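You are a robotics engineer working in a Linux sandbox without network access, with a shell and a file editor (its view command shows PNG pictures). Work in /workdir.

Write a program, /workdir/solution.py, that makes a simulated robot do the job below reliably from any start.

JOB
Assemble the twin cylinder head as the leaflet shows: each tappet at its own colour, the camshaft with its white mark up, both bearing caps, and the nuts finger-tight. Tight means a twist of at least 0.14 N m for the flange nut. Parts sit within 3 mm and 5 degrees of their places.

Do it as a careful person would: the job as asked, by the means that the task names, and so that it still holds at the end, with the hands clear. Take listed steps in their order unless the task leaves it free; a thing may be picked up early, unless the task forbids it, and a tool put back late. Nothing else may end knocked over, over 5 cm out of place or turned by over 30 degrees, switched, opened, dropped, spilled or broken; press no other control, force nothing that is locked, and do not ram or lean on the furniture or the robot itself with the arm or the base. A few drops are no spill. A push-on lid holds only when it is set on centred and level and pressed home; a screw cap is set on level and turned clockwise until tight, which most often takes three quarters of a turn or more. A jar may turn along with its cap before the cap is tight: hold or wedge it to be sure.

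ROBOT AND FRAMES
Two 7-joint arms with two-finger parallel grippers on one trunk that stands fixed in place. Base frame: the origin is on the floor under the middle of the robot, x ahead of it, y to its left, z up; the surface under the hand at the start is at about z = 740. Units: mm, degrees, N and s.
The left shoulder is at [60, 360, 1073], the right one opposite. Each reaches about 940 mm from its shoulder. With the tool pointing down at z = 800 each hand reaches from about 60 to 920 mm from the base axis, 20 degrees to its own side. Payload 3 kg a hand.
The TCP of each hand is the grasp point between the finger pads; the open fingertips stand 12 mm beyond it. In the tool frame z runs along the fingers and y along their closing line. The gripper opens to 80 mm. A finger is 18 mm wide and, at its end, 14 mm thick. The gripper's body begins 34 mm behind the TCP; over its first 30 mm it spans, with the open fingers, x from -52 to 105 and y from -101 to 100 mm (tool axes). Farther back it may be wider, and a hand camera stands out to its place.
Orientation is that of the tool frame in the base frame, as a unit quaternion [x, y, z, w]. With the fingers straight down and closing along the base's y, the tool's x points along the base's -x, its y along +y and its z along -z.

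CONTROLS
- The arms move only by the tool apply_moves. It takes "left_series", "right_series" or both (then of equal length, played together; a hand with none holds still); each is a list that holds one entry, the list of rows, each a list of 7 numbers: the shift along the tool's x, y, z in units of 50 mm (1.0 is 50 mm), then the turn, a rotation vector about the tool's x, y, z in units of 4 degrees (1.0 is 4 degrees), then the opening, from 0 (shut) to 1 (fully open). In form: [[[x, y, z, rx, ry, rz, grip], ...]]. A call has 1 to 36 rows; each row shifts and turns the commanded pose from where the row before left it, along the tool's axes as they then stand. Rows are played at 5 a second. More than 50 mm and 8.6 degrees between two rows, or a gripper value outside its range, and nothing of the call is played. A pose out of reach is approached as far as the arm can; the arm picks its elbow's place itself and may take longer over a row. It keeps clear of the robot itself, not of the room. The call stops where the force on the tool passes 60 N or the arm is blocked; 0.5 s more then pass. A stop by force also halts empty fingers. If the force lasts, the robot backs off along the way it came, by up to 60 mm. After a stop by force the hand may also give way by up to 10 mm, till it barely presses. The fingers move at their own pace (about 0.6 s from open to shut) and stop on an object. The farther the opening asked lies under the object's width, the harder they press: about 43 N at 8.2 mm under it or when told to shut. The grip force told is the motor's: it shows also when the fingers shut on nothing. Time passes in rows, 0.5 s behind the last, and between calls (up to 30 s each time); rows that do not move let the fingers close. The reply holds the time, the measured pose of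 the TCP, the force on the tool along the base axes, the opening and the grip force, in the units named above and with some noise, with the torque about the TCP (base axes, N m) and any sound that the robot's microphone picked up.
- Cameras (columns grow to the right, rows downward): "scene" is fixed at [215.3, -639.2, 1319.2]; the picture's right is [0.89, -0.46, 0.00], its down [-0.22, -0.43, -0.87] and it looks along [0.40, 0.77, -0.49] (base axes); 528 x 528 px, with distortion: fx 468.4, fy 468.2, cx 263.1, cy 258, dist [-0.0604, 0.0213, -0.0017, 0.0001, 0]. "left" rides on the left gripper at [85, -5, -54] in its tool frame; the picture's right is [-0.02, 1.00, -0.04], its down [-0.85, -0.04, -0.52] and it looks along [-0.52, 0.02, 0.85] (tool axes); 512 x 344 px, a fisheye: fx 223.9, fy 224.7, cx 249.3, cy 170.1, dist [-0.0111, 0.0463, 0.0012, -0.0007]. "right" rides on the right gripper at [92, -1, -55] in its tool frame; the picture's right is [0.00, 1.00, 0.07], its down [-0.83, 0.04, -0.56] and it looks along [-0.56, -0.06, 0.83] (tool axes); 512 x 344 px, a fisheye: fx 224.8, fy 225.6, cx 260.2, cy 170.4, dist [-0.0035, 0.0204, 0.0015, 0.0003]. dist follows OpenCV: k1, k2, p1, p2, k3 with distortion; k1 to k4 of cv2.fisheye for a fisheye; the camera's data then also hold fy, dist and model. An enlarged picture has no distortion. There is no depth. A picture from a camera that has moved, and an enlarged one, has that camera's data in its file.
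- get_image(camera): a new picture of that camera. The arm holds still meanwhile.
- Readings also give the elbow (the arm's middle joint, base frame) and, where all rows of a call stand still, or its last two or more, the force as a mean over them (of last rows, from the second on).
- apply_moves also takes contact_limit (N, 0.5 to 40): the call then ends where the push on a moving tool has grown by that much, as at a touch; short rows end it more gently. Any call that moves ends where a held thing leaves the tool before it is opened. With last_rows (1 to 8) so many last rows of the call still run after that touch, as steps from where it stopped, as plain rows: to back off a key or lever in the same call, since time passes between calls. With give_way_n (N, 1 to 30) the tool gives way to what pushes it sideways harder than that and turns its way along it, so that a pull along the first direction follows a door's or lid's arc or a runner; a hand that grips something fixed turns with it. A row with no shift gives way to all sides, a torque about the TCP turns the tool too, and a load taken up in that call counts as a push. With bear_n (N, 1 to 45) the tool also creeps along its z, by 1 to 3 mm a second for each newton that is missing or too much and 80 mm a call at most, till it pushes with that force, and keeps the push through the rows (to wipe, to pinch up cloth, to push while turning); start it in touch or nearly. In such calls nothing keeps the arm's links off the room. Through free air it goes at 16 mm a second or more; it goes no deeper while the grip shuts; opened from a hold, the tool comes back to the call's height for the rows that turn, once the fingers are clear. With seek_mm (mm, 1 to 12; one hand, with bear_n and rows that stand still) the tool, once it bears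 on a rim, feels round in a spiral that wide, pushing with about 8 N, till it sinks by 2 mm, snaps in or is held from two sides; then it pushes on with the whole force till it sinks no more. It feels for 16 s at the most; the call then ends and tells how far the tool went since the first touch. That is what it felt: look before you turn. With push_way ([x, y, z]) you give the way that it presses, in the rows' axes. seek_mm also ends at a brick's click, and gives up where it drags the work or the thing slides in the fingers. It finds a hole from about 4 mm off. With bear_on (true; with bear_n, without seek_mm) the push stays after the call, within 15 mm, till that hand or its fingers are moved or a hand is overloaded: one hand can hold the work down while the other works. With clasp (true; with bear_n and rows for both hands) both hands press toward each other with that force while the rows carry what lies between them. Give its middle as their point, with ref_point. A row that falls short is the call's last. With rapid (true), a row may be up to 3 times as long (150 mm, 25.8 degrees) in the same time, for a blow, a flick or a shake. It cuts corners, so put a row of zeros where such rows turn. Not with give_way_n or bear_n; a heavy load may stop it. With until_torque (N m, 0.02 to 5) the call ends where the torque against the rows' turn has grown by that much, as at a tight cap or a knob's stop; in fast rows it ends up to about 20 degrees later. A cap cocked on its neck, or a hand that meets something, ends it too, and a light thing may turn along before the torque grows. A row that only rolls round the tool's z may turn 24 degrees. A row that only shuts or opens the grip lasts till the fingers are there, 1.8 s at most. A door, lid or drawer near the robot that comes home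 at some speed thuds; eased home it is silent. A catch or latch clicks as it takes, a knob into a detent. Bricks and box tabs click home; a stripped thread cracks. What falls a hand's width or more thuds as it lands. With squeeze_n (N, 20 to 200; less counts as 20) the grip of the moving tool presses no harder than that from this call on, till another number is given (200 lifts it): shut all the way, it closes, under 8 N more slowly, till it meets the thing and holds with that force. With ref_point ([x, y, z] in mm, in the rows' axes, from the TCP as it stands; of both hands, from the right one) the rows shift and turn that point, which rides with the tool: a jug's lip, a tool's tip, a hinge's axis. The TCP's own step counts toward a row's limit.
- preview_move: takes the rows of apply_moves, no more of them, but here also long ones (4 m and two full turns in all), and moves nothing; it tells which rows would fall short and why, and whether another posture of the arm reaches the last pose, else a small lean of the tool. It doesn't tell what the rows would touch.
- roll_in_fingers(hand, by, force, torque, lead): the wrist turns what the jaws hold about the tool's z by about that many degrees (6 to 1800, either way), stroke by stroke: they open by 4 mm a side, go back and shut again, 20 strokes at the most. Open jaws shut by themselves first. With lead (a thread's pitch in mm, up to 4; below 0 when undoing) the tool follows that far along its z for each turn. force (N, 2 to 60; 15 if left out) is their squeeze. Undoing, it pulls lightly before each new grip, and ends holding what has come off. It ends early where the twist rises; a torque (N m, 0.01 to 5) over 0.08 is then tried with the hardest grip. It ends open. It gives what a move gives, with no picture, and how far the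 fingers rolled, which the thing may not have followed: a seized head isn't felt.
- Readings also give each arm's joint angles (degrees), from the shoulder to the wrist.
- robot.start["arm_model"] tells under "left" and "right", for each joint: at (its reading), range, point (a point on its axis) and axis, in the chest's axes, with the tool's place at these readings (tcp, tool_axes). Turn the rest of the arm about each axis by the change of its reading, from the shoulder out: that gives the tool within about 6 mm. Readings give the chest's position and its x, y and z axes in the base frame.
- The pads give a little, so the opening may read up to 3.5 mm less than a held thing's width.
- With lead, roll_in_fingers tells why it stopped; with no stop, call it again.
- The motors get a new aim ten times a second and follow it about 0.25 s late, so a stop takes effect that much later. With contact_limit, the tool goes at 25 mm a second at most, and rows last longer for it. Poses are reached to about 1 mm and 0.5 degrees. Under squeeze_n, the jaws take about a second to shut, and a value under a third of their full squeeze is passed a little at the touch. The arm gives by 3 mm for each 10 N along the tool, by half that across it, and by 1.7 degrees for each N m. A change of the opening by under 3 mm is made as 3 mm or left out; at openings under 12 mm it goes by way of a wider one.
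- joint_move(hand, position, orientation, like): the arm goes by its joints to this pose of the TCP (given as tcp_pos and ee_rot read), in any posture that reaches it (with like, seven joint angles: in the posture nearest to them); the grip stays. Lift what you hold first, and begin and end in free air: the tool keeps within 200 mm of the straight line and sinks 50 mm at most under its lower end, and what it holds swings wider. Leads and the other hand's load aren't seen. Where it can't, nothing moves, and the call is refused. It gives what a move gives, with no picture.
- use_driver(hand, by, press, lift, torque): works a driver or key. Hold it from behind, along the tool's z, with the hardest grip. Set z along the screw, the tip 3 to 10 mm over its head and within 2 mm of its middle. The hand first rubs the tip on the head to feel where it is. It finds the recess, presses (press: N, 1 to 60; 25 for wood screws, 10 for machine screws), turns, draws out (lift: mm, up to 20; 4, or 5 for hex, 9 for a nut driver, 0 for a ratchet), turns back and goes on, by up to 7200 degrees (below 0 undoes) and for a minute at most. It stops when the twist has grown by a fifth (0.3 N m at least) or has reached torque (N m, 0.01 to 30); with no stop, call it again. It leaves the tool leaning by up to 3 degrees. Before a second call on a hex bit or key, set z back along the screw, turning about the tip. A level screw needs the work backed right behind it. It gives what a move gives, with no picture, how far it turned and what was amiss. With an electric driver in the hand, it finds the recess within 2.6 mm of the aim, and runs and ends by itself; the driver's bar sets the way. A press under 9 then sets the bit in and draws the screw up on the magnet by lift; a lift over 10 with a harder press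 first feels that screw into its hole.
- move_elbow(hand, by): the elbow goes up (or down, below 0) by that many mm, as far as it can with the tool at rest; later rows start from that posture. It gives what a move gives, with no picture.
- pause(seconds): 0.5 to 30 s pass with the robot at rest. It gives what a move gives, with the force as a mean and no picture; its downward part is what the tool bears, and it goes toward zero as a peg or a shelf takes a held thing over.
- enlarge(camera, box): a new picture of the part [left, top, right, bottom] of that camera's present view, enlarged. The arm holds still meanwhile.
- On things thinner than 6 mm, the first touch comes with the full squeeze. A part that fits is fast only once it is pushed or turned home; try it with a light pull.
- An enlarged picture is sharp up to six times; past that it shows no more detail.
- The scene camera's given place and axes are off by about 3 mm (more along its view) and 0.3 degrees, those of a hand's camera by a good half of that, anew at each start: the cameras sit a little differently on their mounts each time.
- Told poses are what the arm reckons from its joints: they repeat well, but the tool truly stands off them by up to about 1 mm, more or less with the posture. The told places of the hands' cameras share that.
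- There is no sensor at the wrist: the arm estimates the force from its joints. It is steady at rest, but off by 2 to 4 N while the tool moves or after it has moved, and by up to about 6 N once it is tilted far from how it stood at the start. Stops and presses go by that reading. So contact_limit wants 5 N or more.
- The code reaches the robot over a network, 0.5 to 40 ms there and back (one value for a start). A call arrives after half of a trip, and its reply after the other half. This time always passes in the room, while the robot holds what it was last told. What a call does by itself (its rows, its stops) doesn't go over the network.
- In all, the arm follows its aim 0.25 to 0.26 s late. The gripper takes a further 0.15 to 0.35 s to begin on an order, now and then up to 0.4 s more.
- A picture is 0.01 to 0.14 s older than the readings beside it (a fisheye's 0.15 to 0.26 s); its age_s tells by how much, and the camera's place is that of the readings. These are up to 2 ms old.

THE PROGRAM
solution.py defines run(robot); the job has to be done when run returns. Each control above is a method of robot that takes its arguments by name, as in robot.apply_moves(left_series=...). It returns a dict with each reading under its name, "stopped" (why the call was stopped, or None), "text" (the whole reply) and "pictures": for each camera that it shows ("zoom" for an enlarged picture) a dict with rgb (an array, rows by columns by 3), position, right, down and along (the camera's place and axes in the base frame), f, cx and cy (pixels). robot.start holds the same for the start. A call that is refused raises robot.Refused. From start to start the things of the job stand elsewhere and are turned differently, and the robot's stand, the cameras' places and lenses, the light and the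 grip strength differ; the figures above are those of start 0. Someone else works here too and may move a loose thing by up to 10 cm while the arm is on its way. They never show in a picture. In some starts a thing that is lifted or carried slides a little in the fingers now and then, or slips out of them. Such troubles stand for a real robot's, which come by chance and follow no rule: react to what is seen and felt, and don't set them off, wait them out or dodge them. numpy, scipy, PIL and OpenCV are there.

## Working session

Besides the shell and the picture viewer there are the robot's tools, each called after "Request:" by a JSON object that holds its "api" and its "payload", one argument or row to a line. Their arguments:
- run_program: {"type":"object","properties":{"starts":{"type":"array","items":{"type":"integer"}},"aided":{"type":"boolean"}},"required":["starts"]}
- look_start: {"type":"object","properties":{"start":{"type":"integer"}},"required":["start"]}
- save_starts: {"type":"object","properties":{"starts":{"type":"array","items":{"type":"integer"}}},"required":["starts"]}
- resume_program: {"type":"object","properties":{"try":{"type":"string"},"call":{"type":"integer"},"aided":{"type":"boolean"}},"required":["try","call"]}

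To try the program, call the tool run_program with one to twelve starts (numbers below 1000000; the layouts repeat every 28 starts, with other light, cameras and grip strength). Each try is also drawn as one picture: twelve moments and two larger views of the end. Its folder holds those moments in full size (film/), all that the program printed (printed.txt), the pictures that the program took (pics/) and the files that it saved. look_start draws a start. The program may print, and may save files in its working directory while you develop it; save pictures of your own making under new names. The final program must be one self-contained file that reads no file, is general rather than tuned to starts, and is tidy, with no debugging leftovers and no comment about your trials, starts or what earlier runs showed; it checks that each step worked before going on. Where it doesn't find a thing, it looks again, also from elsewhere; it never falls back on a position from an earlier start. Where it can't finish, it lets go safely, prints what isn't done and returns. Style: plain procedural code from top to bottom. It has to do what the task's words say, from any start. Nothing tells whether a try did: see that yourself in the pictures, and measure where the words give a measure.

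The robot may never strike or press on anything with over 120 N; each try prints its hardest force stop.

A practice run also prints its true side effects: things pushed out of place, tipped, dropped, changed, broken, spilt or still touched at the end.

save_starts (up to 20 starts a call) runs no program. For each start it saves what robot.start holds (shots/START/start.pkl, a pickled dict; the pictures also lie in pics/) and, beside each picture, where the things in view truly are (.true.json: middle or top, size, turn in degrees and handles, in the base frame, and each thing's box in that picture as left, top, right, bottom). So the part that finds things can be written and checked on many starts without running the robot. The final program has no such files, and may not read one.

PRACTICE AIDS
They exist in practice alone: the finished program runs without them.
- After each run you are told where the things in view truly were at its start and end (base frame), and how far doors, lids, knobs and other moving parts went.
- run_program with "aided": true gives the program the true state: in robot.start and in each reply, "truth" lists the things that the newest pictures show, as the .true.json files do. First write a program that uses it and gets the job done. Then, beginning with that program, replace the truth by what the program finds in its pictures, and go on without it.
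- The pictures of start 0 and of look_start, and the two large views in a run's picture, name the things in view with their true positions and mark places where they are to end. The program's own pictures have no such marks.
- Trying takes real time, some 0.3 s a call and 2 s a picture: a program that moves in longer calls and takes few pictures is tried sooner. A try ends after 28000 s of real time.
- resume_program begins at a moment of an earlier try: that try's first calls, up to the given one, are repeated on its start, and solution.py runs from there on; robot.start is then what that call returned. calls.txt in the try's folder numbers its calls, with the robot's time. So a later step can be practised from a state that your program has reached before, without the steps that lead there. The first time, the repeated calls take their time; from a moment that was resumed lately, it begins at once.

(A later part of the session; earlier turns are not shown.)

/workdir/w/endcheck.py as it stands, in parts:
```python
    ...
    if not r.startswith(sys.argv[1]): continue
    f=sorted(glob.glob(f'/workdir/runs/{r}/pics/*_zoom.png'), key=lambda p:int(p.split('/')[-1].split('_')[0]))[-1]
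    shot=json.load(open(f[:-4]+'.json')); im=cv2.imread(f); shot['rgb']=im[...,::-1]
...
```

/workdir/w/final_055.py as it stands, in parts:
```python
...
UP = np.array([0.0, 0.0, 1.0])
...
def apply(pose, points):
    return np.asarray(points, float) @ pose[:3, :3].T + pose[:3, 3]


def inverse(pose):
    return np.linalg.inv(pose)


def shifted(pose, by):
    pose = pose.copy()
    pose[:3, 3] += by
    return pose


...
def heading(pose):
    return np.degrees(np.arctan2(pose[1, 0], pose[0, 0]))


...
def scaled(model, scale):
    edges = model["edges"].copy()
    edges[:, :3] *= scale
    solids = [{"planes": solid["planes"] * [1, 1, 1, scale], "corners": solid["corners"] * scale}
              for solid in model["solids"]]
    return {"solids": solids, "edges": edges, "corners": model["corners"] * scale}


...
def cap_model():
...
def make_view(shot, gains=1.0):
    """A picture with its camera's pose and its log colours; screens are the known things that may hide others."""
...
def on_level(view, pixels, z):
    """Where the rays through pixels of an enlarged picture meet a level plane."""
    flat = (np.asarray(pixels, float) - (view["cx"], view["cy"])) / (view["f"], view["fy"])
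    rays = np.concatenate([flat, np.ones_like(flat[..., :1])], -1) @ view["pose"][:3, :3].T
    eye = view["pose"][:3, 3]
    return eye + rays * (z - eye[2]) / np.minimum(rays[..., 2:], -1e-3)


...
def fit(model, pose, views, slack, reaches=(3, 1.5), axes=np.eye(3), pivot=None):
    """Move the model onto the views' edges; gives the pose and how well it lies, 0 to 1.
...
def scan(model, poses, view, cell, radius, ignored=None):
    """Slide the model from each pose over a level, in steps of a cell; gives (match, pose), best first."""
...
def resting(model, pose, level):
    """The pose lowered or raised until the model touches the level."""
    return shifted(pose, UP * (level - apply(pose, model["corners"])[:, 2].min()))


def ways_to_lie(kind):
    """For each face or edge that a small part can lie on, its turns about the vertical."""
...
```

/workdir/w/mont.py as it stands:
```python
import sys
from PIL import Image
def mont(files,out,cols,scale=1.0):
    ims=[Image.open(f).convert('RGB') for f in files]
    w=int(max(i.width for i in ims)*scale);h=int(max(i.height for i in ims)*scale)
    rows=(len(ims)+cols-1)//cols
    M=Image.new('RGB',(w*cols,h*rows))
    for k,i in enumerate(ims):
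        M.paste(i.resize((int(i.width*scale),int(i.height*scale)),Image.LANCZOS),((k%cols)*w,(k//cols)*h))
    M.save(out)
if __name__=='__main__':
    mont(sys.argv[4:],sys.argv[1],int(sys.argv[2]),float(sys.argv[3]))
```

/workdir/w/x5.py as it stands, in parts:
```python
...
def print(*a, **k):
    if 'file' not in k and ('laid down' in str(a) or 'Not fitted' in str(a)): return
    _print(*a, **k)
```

Request:
{"api": "run_program", "payload": {
  "starts": [349,354,361,367,369,370,371,26],
  "aided": true
}}

```text
start 349: the program ran to its end; ended at 2825 s after 1912 calls; force stops 0; side effects: none; picture: runs/057_start349/film.png
truly, at the start (base frame, mm): red tappet middle [667.0, 327.0, 759.0], turned -40.0 degrees; yellow tappet middle [573.0, 332.0, 759.0], turned -65.0 degrees; green tappet middle [540.0, 519.0, 759.0], turned -96.0 degrees; blue tappet middle [484.0, 287.0, 759.0], turned 35.0 degrees; camshaft middle [514.0, 92.0, 778.0], turned -89.0 degrees; bearing cap middle [877.0, -140.0, 755.0], turned 91.0 degrees; bearing cap middle [767.0, -288.0, 755.0], turned 178.0 degrees; flange nut middle [473.0, -80.0, 754.0], turned 179.0 degrees; flange nut middle [461.0, -117.0, 754.0], turned -114.0 degrees; flange nut middle [593.0, -116.0, 754.0], turned 10.0 degrees; flange nut middle [633.0, -364.0, 754.0], turned -118.0 degrees
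truly, at the end (base frame, mm): red tappet middle [693.0, 136.0, 832.0], turned -130.0 degrees; yellow tappet middle [693.0, 99.0, 832.0], turned -64.0 degrees; green tappet middle [694.0, 62.0, 832.0], turned -95.0 degrees; blue tappet middle [694.0, 25.0, 832.0], turned 34.0 degrees; camshaft middle [693.0, 94.0, 857.0], turned -89.0 degrees; bearing cap middle [695.0, -7.0, 865.0], turned 90.0 degrees; bearing cap middle [693.0, 169.0, 865.0], turned -91.0 degrees; flange nut middle [719.0, 169.0, 880.0], turned -4.0 degrees; flange nut middle [667.0, 169.0, 880.0], turned 57.0 degrees; flange nut middle [721.0, -7.0, 880.0], turned -168.0 degrees; flange nut middle [669.0, -7.0, 880.0], turned 58.0 degrees
twist/nut turn: 0.19/2 0.08/5 0.13/8 0.14/10 0.23/13 0.26/14 0.09/14 +-0.01
twist/nut turn: 0.15/1 0.26/4 0.24/7 0.27/10 0.25/12 0.13/13 0.11/13 +-0.02
twist/nut turn: -0.06/0 0.19/1 0.25/4 0.28/6 0.26/8 0.39/9 0.29/10 +-0.02
twist/nut turn: 0.35/2 0.22/5 0.20/8 0.25/10 0.30/12 0.24/13 +-0.01
The cylinder head is assembled.

start 354: the program ran to its end; ended at 2556 s after 1695 calls; force stops 0; side effects: none; picture: runs/057_start354/film.png
truly, at the start (base frame, mm): red tappet middle [486.0, 216.0, 759.0], turned -104.0 degrees; yellow tappet middle [389.0, 383.0, 759.0], turned 165.0 degrees; green tappet middle [443.0, 134.0, 759.0], turned 146.0 degrees; blue tappet middle [379.0, 128.0, 759.0], turned 97.0 degrees; camshaft middle [399.0, -46.0, 777.0], turned -94.0 degrees; bearing cap middle [488.0, -238.0, 755.0], turned 115.0 degrees; bearing cap middle [418.0, -465.0, 755.0], turned -141.0 degrees; flange nut middle [409.0, -365.0, 753.0], turned 0.0 degrees; flange nut middle [483.0, -322.0, 753.0], turned 65.0 degrees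; flange nut middle [389.0, -305.0, 753.0], turned -165.0 degrees; flange nut middle [516.0, -382.0, 753.0], turned 157.0 degrees
truly, at the end (base frame, mm): red tappet middle [581.0, -15.0, 832.0], turned -10.0 degrees; yellow tappet middle [578.0, -52.0, 832.0], turned 104.0 degrees; green tappet middle [576.0, -90.0, 832.0], turned 142.0 degrees; blue tappet middle [574.0, -127.0, 832.0], turned 61.0 degrees; camshaft middle [578.0, -57.0, 857.0], turned -94.0 degrees; bearing cap middle [583.0, 18.0, 866.0], turned 85.0 degrees; bearing cap middle [572.0, -159.0, 866.0], turned -94.0 degrees; flange nut middle [557.0, 19.0, 881.0], turned 115.0 degrees; flange nut middle [546.0, -158.0, 881.0], turned -171.0 degrees; flange nut middle [598.0, -161.0, 881.0], turned -50.0 degrees; flange nut middle [609.0, 16.0, 881.0], turned -80.0 degrees
twist/nut turn: 0.29/5 0.30/8 0.31/11 0.28/13 0.26/15 0.28/15 0.33/15 +-0.01
twist/nut turn: 0.18/4 0.17/7 0.25/9 0.26/11 0.27/13 +-0.02
twist/nut turn: 0.29/2 0.40/6 0.41/9 0.24/11 0.29/13 +-0.01
twist/nut turn: -0.01/0 0.06/3 0.23/6 0.15/8 0.18/10 +-0.01
The cylinder head is assembled.

start 361: the program ran to its end; ended at 2386 s after 1603 calls; force stops 0; side effects: none; picture: runs/057_start361/film.png
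truly, at the start (base frame, mm): red tappet middle [730.0, 224.0, 742.0], turned 54.0 degrees; yellow tappet middle [689.0, 308.0, 742.0], turned -20.0 degrees; green tappet middle [480.0, 357.0, 742.0], turned -38.0 degrees; blue tappet middle [536.0, 278.0, 742.0], turned -77.0 degrees; camshaft middle [429.0, 83.0, 761.0], turned -91.0 degrees; bearing cap middle [620.0, -181.0, 739.0], turned 17.0 degrees; bearing cap middle [593.0, -263.0, 739.0], turned 129.0 degrees; flange nut middle [422.0, -105.0, 737.0], turned -37.0 degrees; flange nut middle [499.0, -181.0, 737.0], turned -32.0 degrees; flange nut middle [380.0, -65.0, 737.0], turned -89.0 degrees; flange nut middle [441.0, -214.0, 737.0], turned -27.0 degrees; leaflet middle [863.0, -111.0, 863.0], turned -86.0 degrees
truly, at the end (base frame, mm): red tappet middle [610.0, 123.0, 816.0], turned -36.0 degrees; yellow tappet middle [609.0, 85.0, 816.0], turned -22.0 degrees; green tappet middle [609.0, 47.0, 816.0], turned -33.0 degrees; blue tappet middle [608.0, 10.0, 816.0], turned -78.0 degrees; camshaft middle [609.0, 80.0, 842.0], turned -91.0 degrees; bearing cap middle [608.0, -24.0, 851.0], turned 89.0 degrees; bearing cap middle [611.0, 157.0, 851.0], turned 88.0 degrees; flange nut middle [634.0, -24.0, 866.0], turned 62.0 degrees; flange nut middle [581.0, -23.0, 866.0], turned 62.0 degrees; flange nut middle [637.0, 156.0, 866.0], turned 4.0 degrees; flange nut middle [584.0, 157.0, 866.0], turned 62.0 degrees
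twist/nut turn: 0.23/4 0.28/6 0.36/8 0.31/10 0.36/10 +-0.01
twist/nut turn: 0.27/3 0.28/6 0.22/8 0.19/10 0.23/10 0.18/11 +-0.01
twist/nut turn: 0.18/4 0.12/7 0.12/9 0.09/10 0.12/11 +-0.01
twist/nut turn: 0.16/3 0.18/6 0.21/9 0.24/10 +-0.01
The cylinder head is assembled.

start 367: the program ran to its end; ended at 2700 s after 1821 calls; force stops 0; side effects: none; picture: runs/057_start367/film.png
truly, at the start (base frame, mm): red tappet middle [534.0, 418.0, 759.0], turned 35.0 degrees; yellow tappet middle [618.0, 474.0, 759.0], turned 137.0 degrees; green tappet middle [634.0, 417.0, 759.0], turned 78.0 degrees; blue tappet middle [593.0, 548.0, 759.0], turned 109.0 degrees; camshaft middle [550.0, 166.0, 777.0], turned -90.0 degrees; bearing cap middle [697.0, -41.0, 755.0], turned -74.0 degrees; bearing cap middle [571.0, -40.0, 755.0], turned -158.0 degrees; flange nut middle [705.0, -123.0, 753.0], turned -14.0 degrees; flange nut middle [621.0, -178.0, 753.0], turned 26.0 degrees; flange nut middle [619.0, -48.0, 753.0], turned 49.0 degrees; flange nut middle [745.0, -159.0, 753.0], turned 112.0 degrees
truly, at the end (base frame, mm): red tappet middle [730.0, 210.0, 831.0], turned -55.0 degrees; yellow tappet middle [730.0, 173.0, 831.0], turned 136.0 degrees; green tappet middle [730.0, 137.0, 831.0], turned 79.0 degrees; blue tappet middle [731.0, 99.0, 831.0], turned 100.0 degrees; camshaft middle [730.0, 168.0, 856.0], turned -90.0 degrees; bearing cap middle [731.0, 67.0, 865.0], turned 90.0 degrees; bearing cap middle [730.0, 243.0, 865.0], turned -90.0 degrees; flange nut middle [757.0, 67.0, 880.0], turned 39.0 degrees; flange nut middle [703.0, 243.0, 880.0], turned -163.0 degrees; flange nut middle [755.0, 243.0, 880.0], turned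 -156.0 degrees; flange nut middle [705.0, 67.0, 880.0], turned -92.0 degrees
A tappet has slipped out of the fingers.
A cap does not show where it was seen before.
A cap was laid down for a new grip.
twist/nut turn: -0.07/-3 0.09/-2 0.27/0 0.27/3 0.33/5 0.15/7 0.22/8 0.24/8 +-0.01
twist/nut turn: 0.09/1 0.02/1 0.03/1 0.11/1 +-0.01
twist/nut turn: 0.06/-2 0.10/-2 0.12/1 0.20/4 0.32/7 0.02/8 0.04/9 0.11/9 +-0.01
twist/nut turn: 0.25/3 0.25/4 -0.02/5 0.04/5 +-0.01
The cylinder head is assembled.

start 369: the program ran to its end; ended at 1222 s after 660 calls; force stops 0; side effects: ch cap1 is still touched; picture: runs/057_start369/film.png
truly, at the start (base frame, mm): red tappet middle [500.0, 197.0, 745.0], turned -166.0 degrees; yellow tappet middle [624.0, 120.0, 745.0], turned -79.0 degrees; green tappet middle [571.0, 198.0, 745.0], turned 159.0 degrees; blue tappet middle [380.0, 214.0, 745.0], turned 101.0 degrees; camshaft middle [399.0, -58.0, 767.0], turned -97.0 degrees; bearing cap middle [574.0, -330.0, 741.0], turned 150.0 degrees; bearing cap middle [495.0, -452.0, 741.0], turned -35.0 degrees; flange nut middle [433.0, -194.0, 739.0], turned 155.0 degrees; flange nut middle [308.0, -325.0, 739.0], turned 114.0 degrees; flange nut middle [330.0, -246.0, 739.0], turned -23.0 degrees; flange nut middle [379.0, -264.0, 739.0], turned 177.0 degrees; leaflet middle [848.0, -157.0, 874.0], turned -83.0 degrees
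truly, at the end (base frame, mm): red tappet middle [584.0, -31.0, 828.0], turned 95.0 degrees; yellow tappet middle [578.0, -74.0, 828.0], turned -71.0 degrees; green tappet middle [573.0, -116.0, 828.0], turned 166.0 degrees; blue tappet middle [568.0, -158.0, 828.0], turned -177.0 degrees; camshaft middle [578.0, -80.0, 857.0], turned -97.0 degrees; bearing cap middle [589.0, 5.0, 867.0], turned 83.0 degrees; bearing cap middle [331.0, -483.0, 1116.0], turned 15.0 degrees; flange nut middle [433.0, -194.0, 739.0], turned 155.0 degrees; flange nut middle [308.0, -325.0, 739.0], turned 114.0 degrees; flange nut middle [330.0, -246.0, 739.0], turned -23.0 degrees; flange nut middle [379.0, -264.0, 739.0], turned 177.0 degrees
A tappet has slipped out of the fingers.
A cap has slipped out of the fingers.
A cap does not show where it was seen before.
Stopped: a cap is nowhere to be seen or cannot be gripped where it lies
Not fitted: cap, nut, nut, nut, nut

start 370: the program ran to its end; ended at 3005 s after 2020 calls; force stops 0; side effects: none; picture: runs/057_start370/film.png
truly, at the start (base frame, mm): red tappet middle [780.0, -272.0, 752.0], turned 90.0 degrees; yellow tappet middle [569.0, -9.0, 752.0], turned 68.0 degrees; green tappet middle [791.0, -195.0, 752.0], turned 70.0 degrees; blue tappet middle [644.0, -62.0, 752.0], turned -143.0 degrees; camshaft middle [469.0, -277.0, 772.0], turned -121.0 degrees; bearing cap middle [398.0, -475.0, 748.0], turned -78.0 degrees; bearing cap middle [469.0, -644.0, 748.0], turned -102.0 degrees; flange nut middle [297.0, -478.0, 746.0], turned -70.0 degrees; flange nut middle [291.0, -588.0, 746.0], turned -98.0 degrees; flange nut middle [544.0, -589.0, 746.0], turned 43.0 degrees; flange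 nut middle [469.0, -605.0, 746.0], turned -55.0 degrees
truly, at the end (base frame, mm): red tappet middle [647.0, -331.0, 830.0], turned 68.0 degrees; yellow tappet middle [627.0, -365.0, 830.0], turned 64.0 degrees; green tappet middle [606.0, -399.0, 830.0], turned -25.0 degrees; blue tappet middle [585.0, -433.0, 830.0], turned -113.0 degrees; camshaft middle [624.0, -370.0, 857.0], turned -121.0 degrees; bearing cap middle [665.0, -300.0, 866.0], turned -121.0 degrees; bearing cap middle [567.0, -463.0, 866.0], turned -122.0 degrees; flange nut middle [543.0, -449.0, 882.0], turned 131.0 degrees; flange nut middle [591.0, -478.0, 882.0], turned 132.0 degrees; flange nut middle [641.0, -286.0, 882.0], turned -109.0 degrees; flange nut middle [689.0, -315.0, 882.0], turned 147.0 degrees
A tappet does not show where it was seen before.
A tappet has slipped out of the fingers.
A tappet has slipped out of the fingers.
A tappet was laid down for a new grip.
A tappet was laid down for a new grip.
A camshaft has slipped out of the fingers.
A camshaft has slipped out of the fingers.
A camshaft has slipped out of the fingers.
twist/nut turn: 0.30/5 0.32/9 0.26/13 0.22/16 0.23/18 0.30/19 +-0.01
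twist/nut turn: -0.23/-3 -0.03/-1 0.24/2 0.19/6 0.24/9 0.38/13 0.17/16 0.26/20 +-0.01
twist/nut turn: -0.03/2 0.06/4 0.07/4 -0.03/4 -0.07/4 +-0.01
twist/nut turn: -0.01/-4 0.14/-2 0.21/1 0.28/4 0.20/8 0.45/12 0.21/15 0.27/19 +-0.01
The cylinder head is assembled.

start 371: the program ran to its end; ended at 2762 s after 1842 calls; force stops 0; side effects: none; picture: runs/057_start371/film.png
truly, at the start (base frame, mm): red tappet middle [747.0, 303.0, 744.0], turned -12.0 degrees; yellow tappet middle [664.0, 363.0, 744.0], turned -150.0 degrees; green tappet middle [587.0, 248.0, 744.0], turned 165.0 degrees; blue tappet middle [520.0, 221.0, 744.0], turned -64.0 degrees; camshaft middle [544.0, 23.0, 766.0], turned -95.0 degrees; bearing cap middle [782.0, -264.0, 740.0], turned 121.0 degrees; bearing cap middle [528.0, -358.0, 740.0], turned 116.0 degrees; flange nut middle [498.0, -235.0, 738.0], turned 77.0 degrees; flange nut middle [609.0, -405.0, 738.0], turned 87.0 degrees; flange nut middle [671.0, -278.0, 738.0], turned 99.0 degrees; flange nut middle [622.0, -340.0, 738.0], turned 107.0 degrees
truly, at the end (base frame, mm): red tappet middle [728.0, 55.0, 829.0], turned -109.0 degrees; yellow tappet middle [724.0, 12.0, 829.0], turned -155.0 degrees; green tappet middle [719.0, -31.0, 829.0], turned -157.0 degrees; blue tappet middle [715.0, -74.0, 829.0], turned -42.0 degrees; camshaft middle [723.0, 6.0, 858.0], turned -95.0 degrees; bearing cap middle [712.0, -112.0, 868.0], turned 83.0 degrees; bearing cap middle [731.0, 93.0, 868.0], turned -96.0 degrees; flange nut middle [701.0, 96.0, 885.0], turned -114.0 degrees; flange nut middle [682.0, -109.0, 885.0], turned -99.0 degrees; flange nut middle [742.0, -114.0, 885.0], turned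 -83.0 degrees; flange nut middle [761.0, 90.0, 885.0], turned -9.0 degrees
A tappet has slipped out of the fingers.
A tappet has slipped out of the fingers.
A tappet was laid down for a new grip.
A tappet was laid down for a new grip.
twist/nut turn: 0.18/2 0.23/4 0.31/7 0.30/10 0.23/11 0.25/12 +-0.02
twist/nut turn: 0.19/1 0.24/3 0.29/6 0.28/8 0.25/10 0.20/11 +-0.01
twist/nut turn: 0.18/0 0.28/2 0.31/5 0.36/7 0.28/9 0.32/10 +-0.02
twist/nut turn: 0.16/0 0.35/3 0.40/5 0.36/7 0.39/9 0.38/10 +-0.02
The cylinder head is assembled.

start 26: the program ran to its end; ended at 2595 s after 1738 calls; force stops 0; side effects: none; picture: runs/057_start26/film.png
truly, at the start (base frame, mm): red tappet middle [588.0, 270.0, 756.0], turned -3.0 degrees; yellow tappet middle [713.0, 272.0, 756.0], turned 24.0 degrees; green tappet middle [548.0, 143.0, 756.0], turned -101.0 degrees; blue tappet middle [733.0, 141.0, 756.0], turned 176.0 degrees; camshaft middle [538.0, -52.0, 765.0], turned -69.0 degrees; bearing cap middle [709.0, -277.0, 751.0], turned 64.0 degrees; bearing cap middle [560.0, -330.0, 751.0], turned -139.0 degrees; flange nut middle [590.0, -260.0, 749.0], turned -51.0 degrees; flange nut middle [501.0, -491.0, 749.0], turned 152.0 degrees; flange nut middle [495.0, -274.0, 749.0], turned 132.0 degrees; flange nut middle [588.0, -395.0, 749.0], turned 171.0 degrees
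truly, at the end (base frame, mm): red tappet middle [711.0, 1.0, 840.0], turned -102.0 degrees; yellow tappet middle [705.0, -42.0, 840.0], turned 30.0 degrees; green tappet middle [698.0, -84.0, 840.0], turned -62.0 degrees; blue tappet middle [693.0, -127.0, 840.0], turned 166.0 degrees; camshaft middle [704.0, -47.0, 869.0], turned -98.0 degrees; bearing cap middle [687.0, -164.0, 879.0], turned 81.0 degrees; bearing cap middle [715.0, 38.0, 879.0], turned -99.0 degrees; flange nut middle [658.0, -160.0, 896.0], turned -34.0 degrees; flange nut middle [745.0, 34.0, 896.0], turned 82.0 degrees; flange nut middle [686.0, 43.0, 896.0], turned 140.0 degrees; flange nut middle [717.0, -168.0, 896.0], turned -174.0 degrees
A camshaft was laid down for a new grip.
twist/nut turn: 0.29/2 0.31/3 0.25/3 +-0.01
twist/nut turn: -0.07/-3 0.22/-2 0.24/2 0.35/5 0.36/9 0.35/13 0.42/16 0.56/19 +-0.01
twist/nut turn: 0.31/5 0.43/9 0.29/13 0.26/16 0.17/18 0.26/19 0.19/19 0.18/19 +-0.02
twist/nut turn: 0.42/4 0.50/8 0.45/11 0.40/14 +-0.02
The cylinder head is assembled.
```

View /workdir/runs/057_start369/film.png

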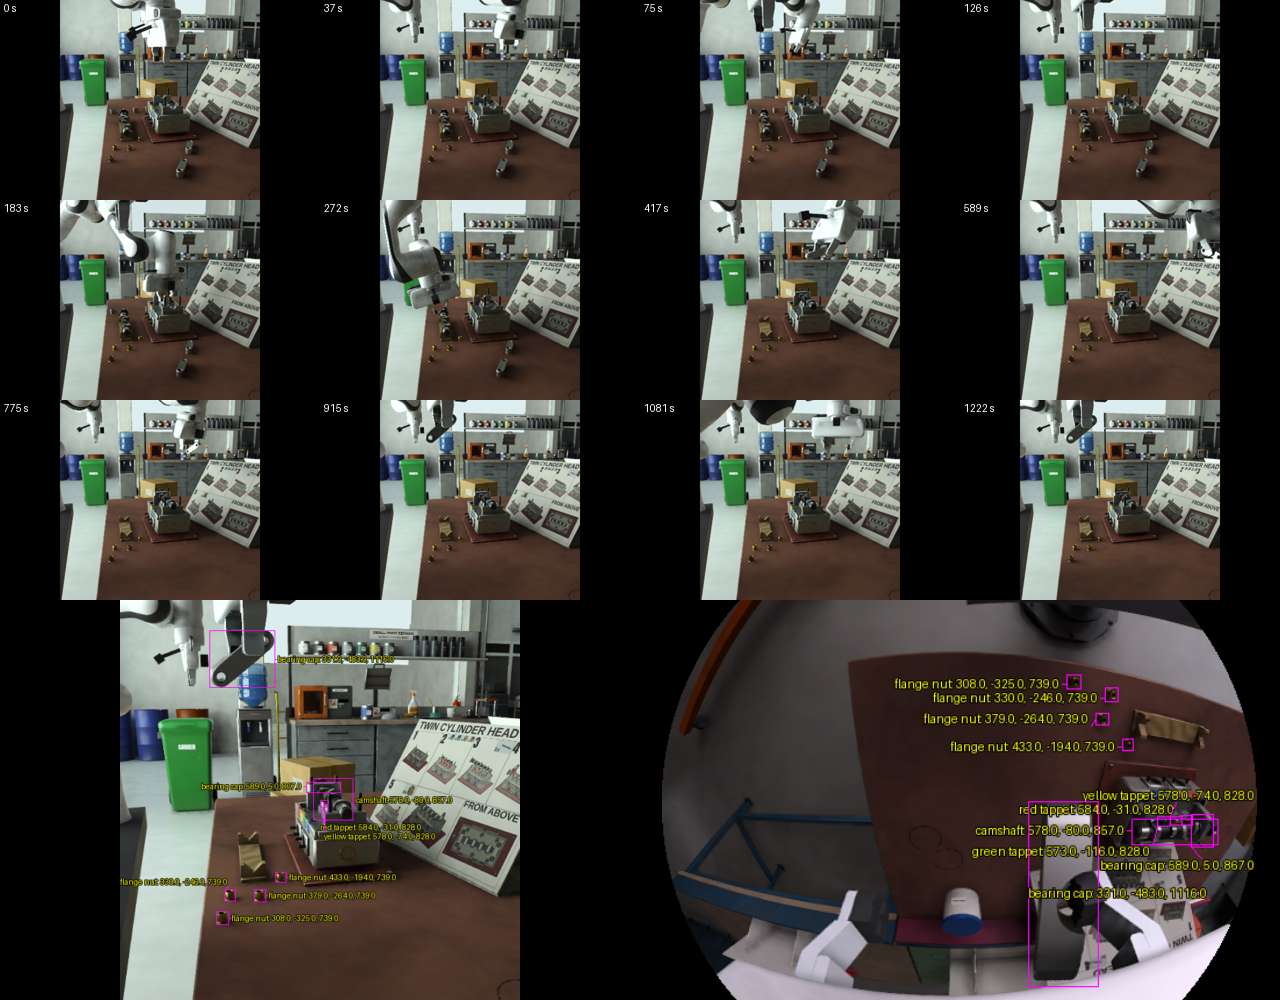

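```bash
cd /workdir && cp w/final_055.py solution.py && awk '{printf "%s:%s:%s ", $1,int($2),substr($4,1,3)} NF>4 {print "\n"$0}' runs/057_start369/calls.txt | cut -c1-6000 | fold -w 200 | sed -n 10,30p; ls runs/057_start369/pics | grep png | tr '\n' ' ' | sed 's/_zoom.png//g'
```

```text
166:284:enl 167:284:enl 168:286:app 169:287:app 170:288:app 171:291:app 172:292:app 173:294:app 174:295:pre 175:300:app 176:300:enl 177:303:pre 178:304:app 179:304:enl 180:307:pre 181:313:app 182:313:
enl 183:314:pre 184:315:app 185:319:app 186:320:app 187:322:app 188:322:enl 189:322:pre 190:325:app 191:325:pre 192:329:app 193:329:enl 194:329:enl 195:331:pre 196:336:app 197:336:enl 198:337:pre 199:
339:app 200:342:app 201:344:app 202:344:enl 203:344:pre 204:352:app 205:352:enl 206:352:enl 207:354:app 208:355:app 209:356:app 210:356:app 211:360:app 212:361:app 213:363:app 214:363:enl 215:364:pre 
216:369:app 217:369:enl 218:370:pre 219:372:app 220:375:app 221:377:app 222:377:enl 223:377:enl 224:379:app 225:382:app 226:382:pre 227:386:app 228:386:enl 229:387:pre 230:389:app 231:393:app 232:395:
app 233:395:enl 234:395:enl 235:398:app 236:401:app 237:401:pre 238:402:app 239:402:enl 240:403:pre 241:406:app 242:406:enl 243:407:enl 244:408:enl 245:410:enl 246:411:enl 247:412:enl 248:414:enl 249:
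415:pre 250:417:app 251:417:enl 252:417:enl 253:418:enl 254:420:enl 255:422:enl 256:428:app 257:428:enl 258:431:app 259:431:enl 260:435:app 261:435:enl 262:441:app 263:441:enl 264:446:app 265:446:enl 
266:449:app 267:450:enl 268:463:app 269:463:enl 270:467:app 271:467:enl 272:482:app 273:482:enl 274:487:app 275:487:enl 276:502:app 277:502:enl 278:508:app 279:508:enl 280:523:app 281:523:enl 282:529:
app 283:529:enl 284:538:pre 285:542:app 286:542:enl 287:542:enl 288:543:enl 289:544:enl 290:546:enl 291:547:enl 292:548:enl 293:549:enl 294:550:pre 295:553:app 296:553:enl 297:553:enl 298:554:enl 299:
555:pre 300:559:app 301:559:enl 302:559:enl 303:560:enl 304:561:enl 305:563:enl 306:564:enl 307:565:enl 308:566:enl 309:567:pre 310:569:app 311:569:enl 312:570:enl 313:571:enl 314:572:enl 315:573:enl 
316:574:enl 317:575:enl 318:576:enl 319:577:enl 320:578:pre 321:583:app 322:583:enl 323:583:enl 324:584:enl 325:586:enl 326:587:enl 327:588:enl 328:589:enl 329:590:enl 330:592:enl 331:593:enl 332:594:
enl 333:595:enl 334:596:enl 335:597:enl 336:598:enl 337:600:enl 338:601:enl 339:602:pre 340:609:app 341:609:enl 342:610:pre 343:615:app 344:615:enl 345:615:enl 346:616:enl 347:618:enl 348:619:enl 349:
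620:enl 350:621:enl 351:622:enl 352:623:pre 353:631:app 354:632:app 355:632:enl 356:632:enl 357:633:enl 358:634:enl 359:635:enl 360:636:enl 361:637:enl 362:638:enl 363:640:enl 364:641:enl 365:642:enl 
366:643:enl 367:650:app 368:651:pre 369:657:app 370:657:enl 371:657:enl 372:658:pre 373:662:app 374:662:enl 375:662:enl 376:663:pre 377:666:app 378:666:enl 379:666:enl 380:667:pre 381:674:app 382:674:
enl 383:674:pre 384:678:app 385:678:enl 386:682:app 387:683:pre 388:686:app 389:686:enl 390:686:enl 391:687:enl 392:689:enl 393:690:enl 394:691:pre 395:693:app 396:693:enl 397:693:enl 398:694:enl 399:
695:enl 400:696:enl 401:697:enl 402:703:app 403:703:enl 404:706:app 405:706:enl 406:710:app 407:710:enl 408:716:app 409:716:enl 410:720:app 411:720:enl 412:724:app 413:724:enl 414:736:app 415:736:enl 
416:739:app 417:739:enl 418:749:app 419:749:enl 420:755:app 421:755:enl 422:769:app 423:769:enl 424:775:app 425:775:enl 426:785:app 427:785:enl 428:791:app 429:791:enl 430:800:pre 431:804:app 432:804:
enl 433:804:enl 434:805:enl 435:806:enl 436:807:enl 437:809:enl 438:810:enl 439:811:pre 440:814:app 441:814:enl 442:814:enl 443:815:pre 444:819:app 445:819:enl 446:819:enl 447:820:enl 448:821:enl 449:
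822:enl 450:823:enl 451:824:pre 452:827:app 453:827:enl 454:827:enl 455:828:enl 456:829:enl 457:830:enl 458:831:enl 459:832:enl 460:833:enl 461:834:enl 462:835:enl 463:836:pre 464:841:app 465:841:enl 
466:842:enl 467:843:enl 468:844:enl 469:845:enl 470:846:enl 471:848:enl 472:849:enl 473:851:enl 474:852:enl 475:853:enl 476:855:enl 477:856:enl 478:858:enl 479:859:enl 480:861:enl 481:862:enl 482:863:
enl 483:865:pre 484:872:app 485:872:enl 486:873:pre 487:878:app 488:878:enl 489:879:enl 490:880:enl 491:881:enl 492:882:enl 493:884:enl 494:885:enl 495:886:enl 496:888:pre 497:896:app 498:897:app 499:
897:enl 500:897:enl 501:898:enl 502:899:enl 503:901:enl 504:902:enl 505:904:enl 506:905:enl 507:906:enl 508:914:app 509:914:pre 510:920:app 511:920:enl 512:920:enl 513:922:pre 514:925:app 515:925:enl 
000_left.png 000_right.png 000_scene.png 001_left.png 002_right.png 003 005 006 008 013 019 020 023 024 028 029 034 035 039 040 041 042 043 045 046 047 049 055 056 057 058 059 061 062 063 065 066 071 072 073 075 079 085 093 094 098 105 109 110 118 121 127 130 131 137 141 146 150 151 157 163 169 173 174 181 184 185 191 192 195 196 197 207 211 214 221 226 227 230 236 239 240 249 252 258 259 264 270 271 276 279 280 281 282 283 284 285 289 290 291 292 293 295 297 299 302 304 306 308 311 313 315 318 320 322 325 328 329 330 331 332 333 334 335 338 339 340 344 345 346 347 348 349 350 351 354 355 356 357 358 359 360 361 362 365 366 367 368 369 370 371 373 374 375 376 377 378 379 380 381 382 385 388 389 390 391 392 393 394 396 400 401 402 403 404 405 406 407 408 409 410 411 416 417 420 421 424 425 428 431 435 436 437 438 439 443 444 445 446 447 448 450 452 454 456 458 460 463 465 467 469 471 474 476 478 481 482 483 484 485 486 487 490 491 495 496 497 498 499 500 503 504 505 506 507 508 509 510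 511 512 515 516 517 518 519 520 521 522 523 524 525 526 527 528 529 530 531 532 536 539 540 541 542 543 544 545 546 550 551 552 553 554 555 556 557 558 563 564 567 568 571 572 575 578 582 583 584 585 586 589 590 591 592 593 596 598 600 602 604 606 608 610 613 615 617 619 621 623 627 628 629 630 631 632 633 634 635 638 639 640 643 644 645 646 647 648 649 650 653 654 655 656 657 658 659 660 663 664 665 666 667 668 669 671 672 673 674 675 676 677 678 679 680 683 686 687 691 692 693 694 695 696 697 701 705 706 709 710 713 716 
```

```bash
cd /workdir && rm -f w/m.png && cd runs/057_start369/pics && python3 /workdir/w/mont.py /workdir/w/m.png 5 0.55 226_zoom.png 227_zoom.png 230_zoom.png 236_zoom.png 239_zoom.png 240_zoom.png 249_zoom.png 252_zoom.png 258_zoom.png 259_zoom.png 264_zoom.png 270_zoom.png 271_zoom.png 276_zoom.png 279_zoom.png; ls | grep -c true; cat 270_zoom.json | cut -c1-600
```

```text
0
{"position": [457.0, -348.2, 846.8], "right": [0.8608, 0.5017, -0.0858], "down": [0.4876, -0.8611, -0.1437], "along": [-0.146, 0.0818, -0.9859], "f": 334.0, "cx": 217.0, "cy": 96.7, "age_s": 0.174}
```

View /workdir/w/m.png

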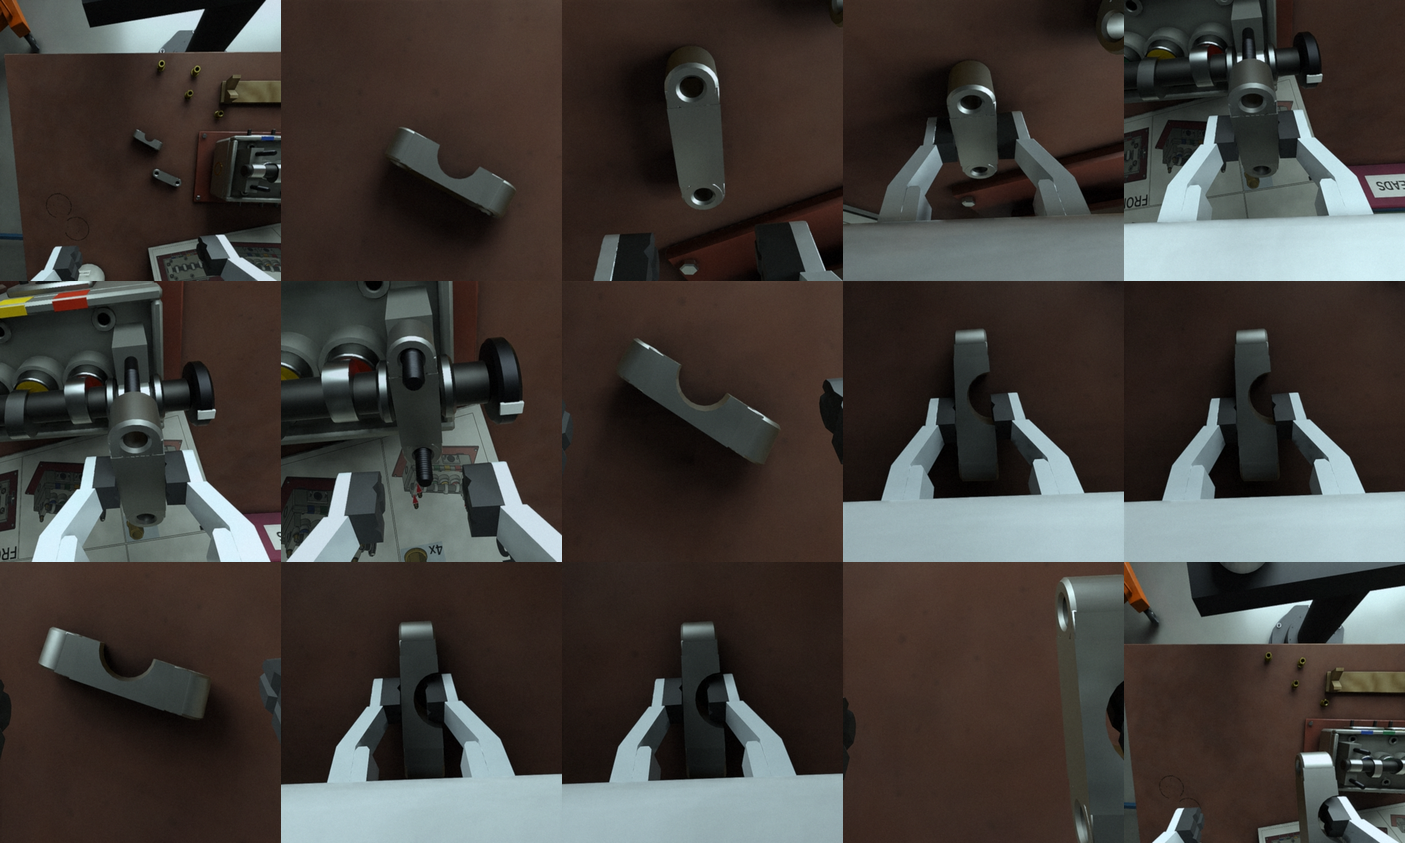

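```bash
cd /workdir && cat > w/t54.py <<'EOF'
import sys, json, cv2, numpy as np, importlib.util
spec=importlib.util.spec_from_file_location('S','/workdir/w/final_055.py'); S=importlib.util.module_from_spec(spec); spec.loader.exec_module(S)
globals().update({k:v for k,v in vars(S).items() if not k.startswith('__')})
np.set_printoptions(precision=1,suppress=True)
P='/workdir/runs/057_start369/pics/'
def load(n):
    shot=json.load(open(f'{P}{n:03d}_zoom.json')); shot['rgb']=cv2.imread(f'{P}{n:03d}_zoom.png')[...,::-1]; return make_view(shot)
scale=1.065; table=731.5; model=scaled(cap_model(),scale)
for a,b in ((252,258),(264,270)):
    res=[]
    for n in (a,b):
        v=load(n); h,w=v['rgb'].shape[:2]
        spot=on_level(v,(w/2,h*0.45),table+10)-10*UP
        best=None
        for turns in ways_to_lie('cap')[1::2]:
            poses=[resting(model,shifted(t,spot),table) for t in turns]
            for _,p in scan(model,poses,v,1.2,30)[:6]:
                r=fit(model,p,[v],(2,2,1,1,1,6),(2.5,1.5,1))
                if best is None or r[1]>best[1]: best=r
        p=best[0]; res.append(p)
        print(n,'score %.2f'%best[1],p[:3,3],'length dir %.0f'%np.degrees(np.arctan2(p[1,1],p[0,1])),'arch dir %.0f'%np.degrees(np.arctan2(-p[1,2],-p[0,2])),'xup %.1f'%p[2,0],'cam right %.0f'%heading(v['pose']), v['pose'][:3,3])
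    # pads' middle in the picture
    mid={258:(131/281,134/281),270:(131/281,136/281)}[b]
    g=on_level(v,np.multiply(mid,(w,h)),table+12)
    print('  pads at',g,'along cap before',apply(inverse(res[0]),g),'after',apply(inverse(res[1]),g))
EOF
python3 w/t54.py
```

```text
252 score 0.57 [ 474.4 -371.5  741.8] length dir -124 arch dir 146 xup 1.0 cam right 87 [ 461.5 -368.5  910. ]
258 score 0.41 [ 473.7 -371.3  742.1] length dir -179 arch dir 91 xup 1.0 cam right 87 [ 462.1 -368.8  849.5]
  pads at [ 477.9 -372.   743.5] along cap before [ 1.7 -1.6  3.2] after [ 1.4 -4.2  0.7]
264 score 0.57 [ 467.3 -371.2  742.2] length dir -180 arch dir 90 xup 1.0 cam right 17 [ 473.  -359.8  909. ]
270 score 0.61 [ 472.9 -371.9  740.8] length dir 123 arch dir 33 xup 1.0 cam right 30 [ 457.  -348.2  846.8]
  pads at [ 469.8 -375.1  743.5] along cap before [ 1.2 -2.5  3.9] after [ 2.7 -1.   4.4]
```

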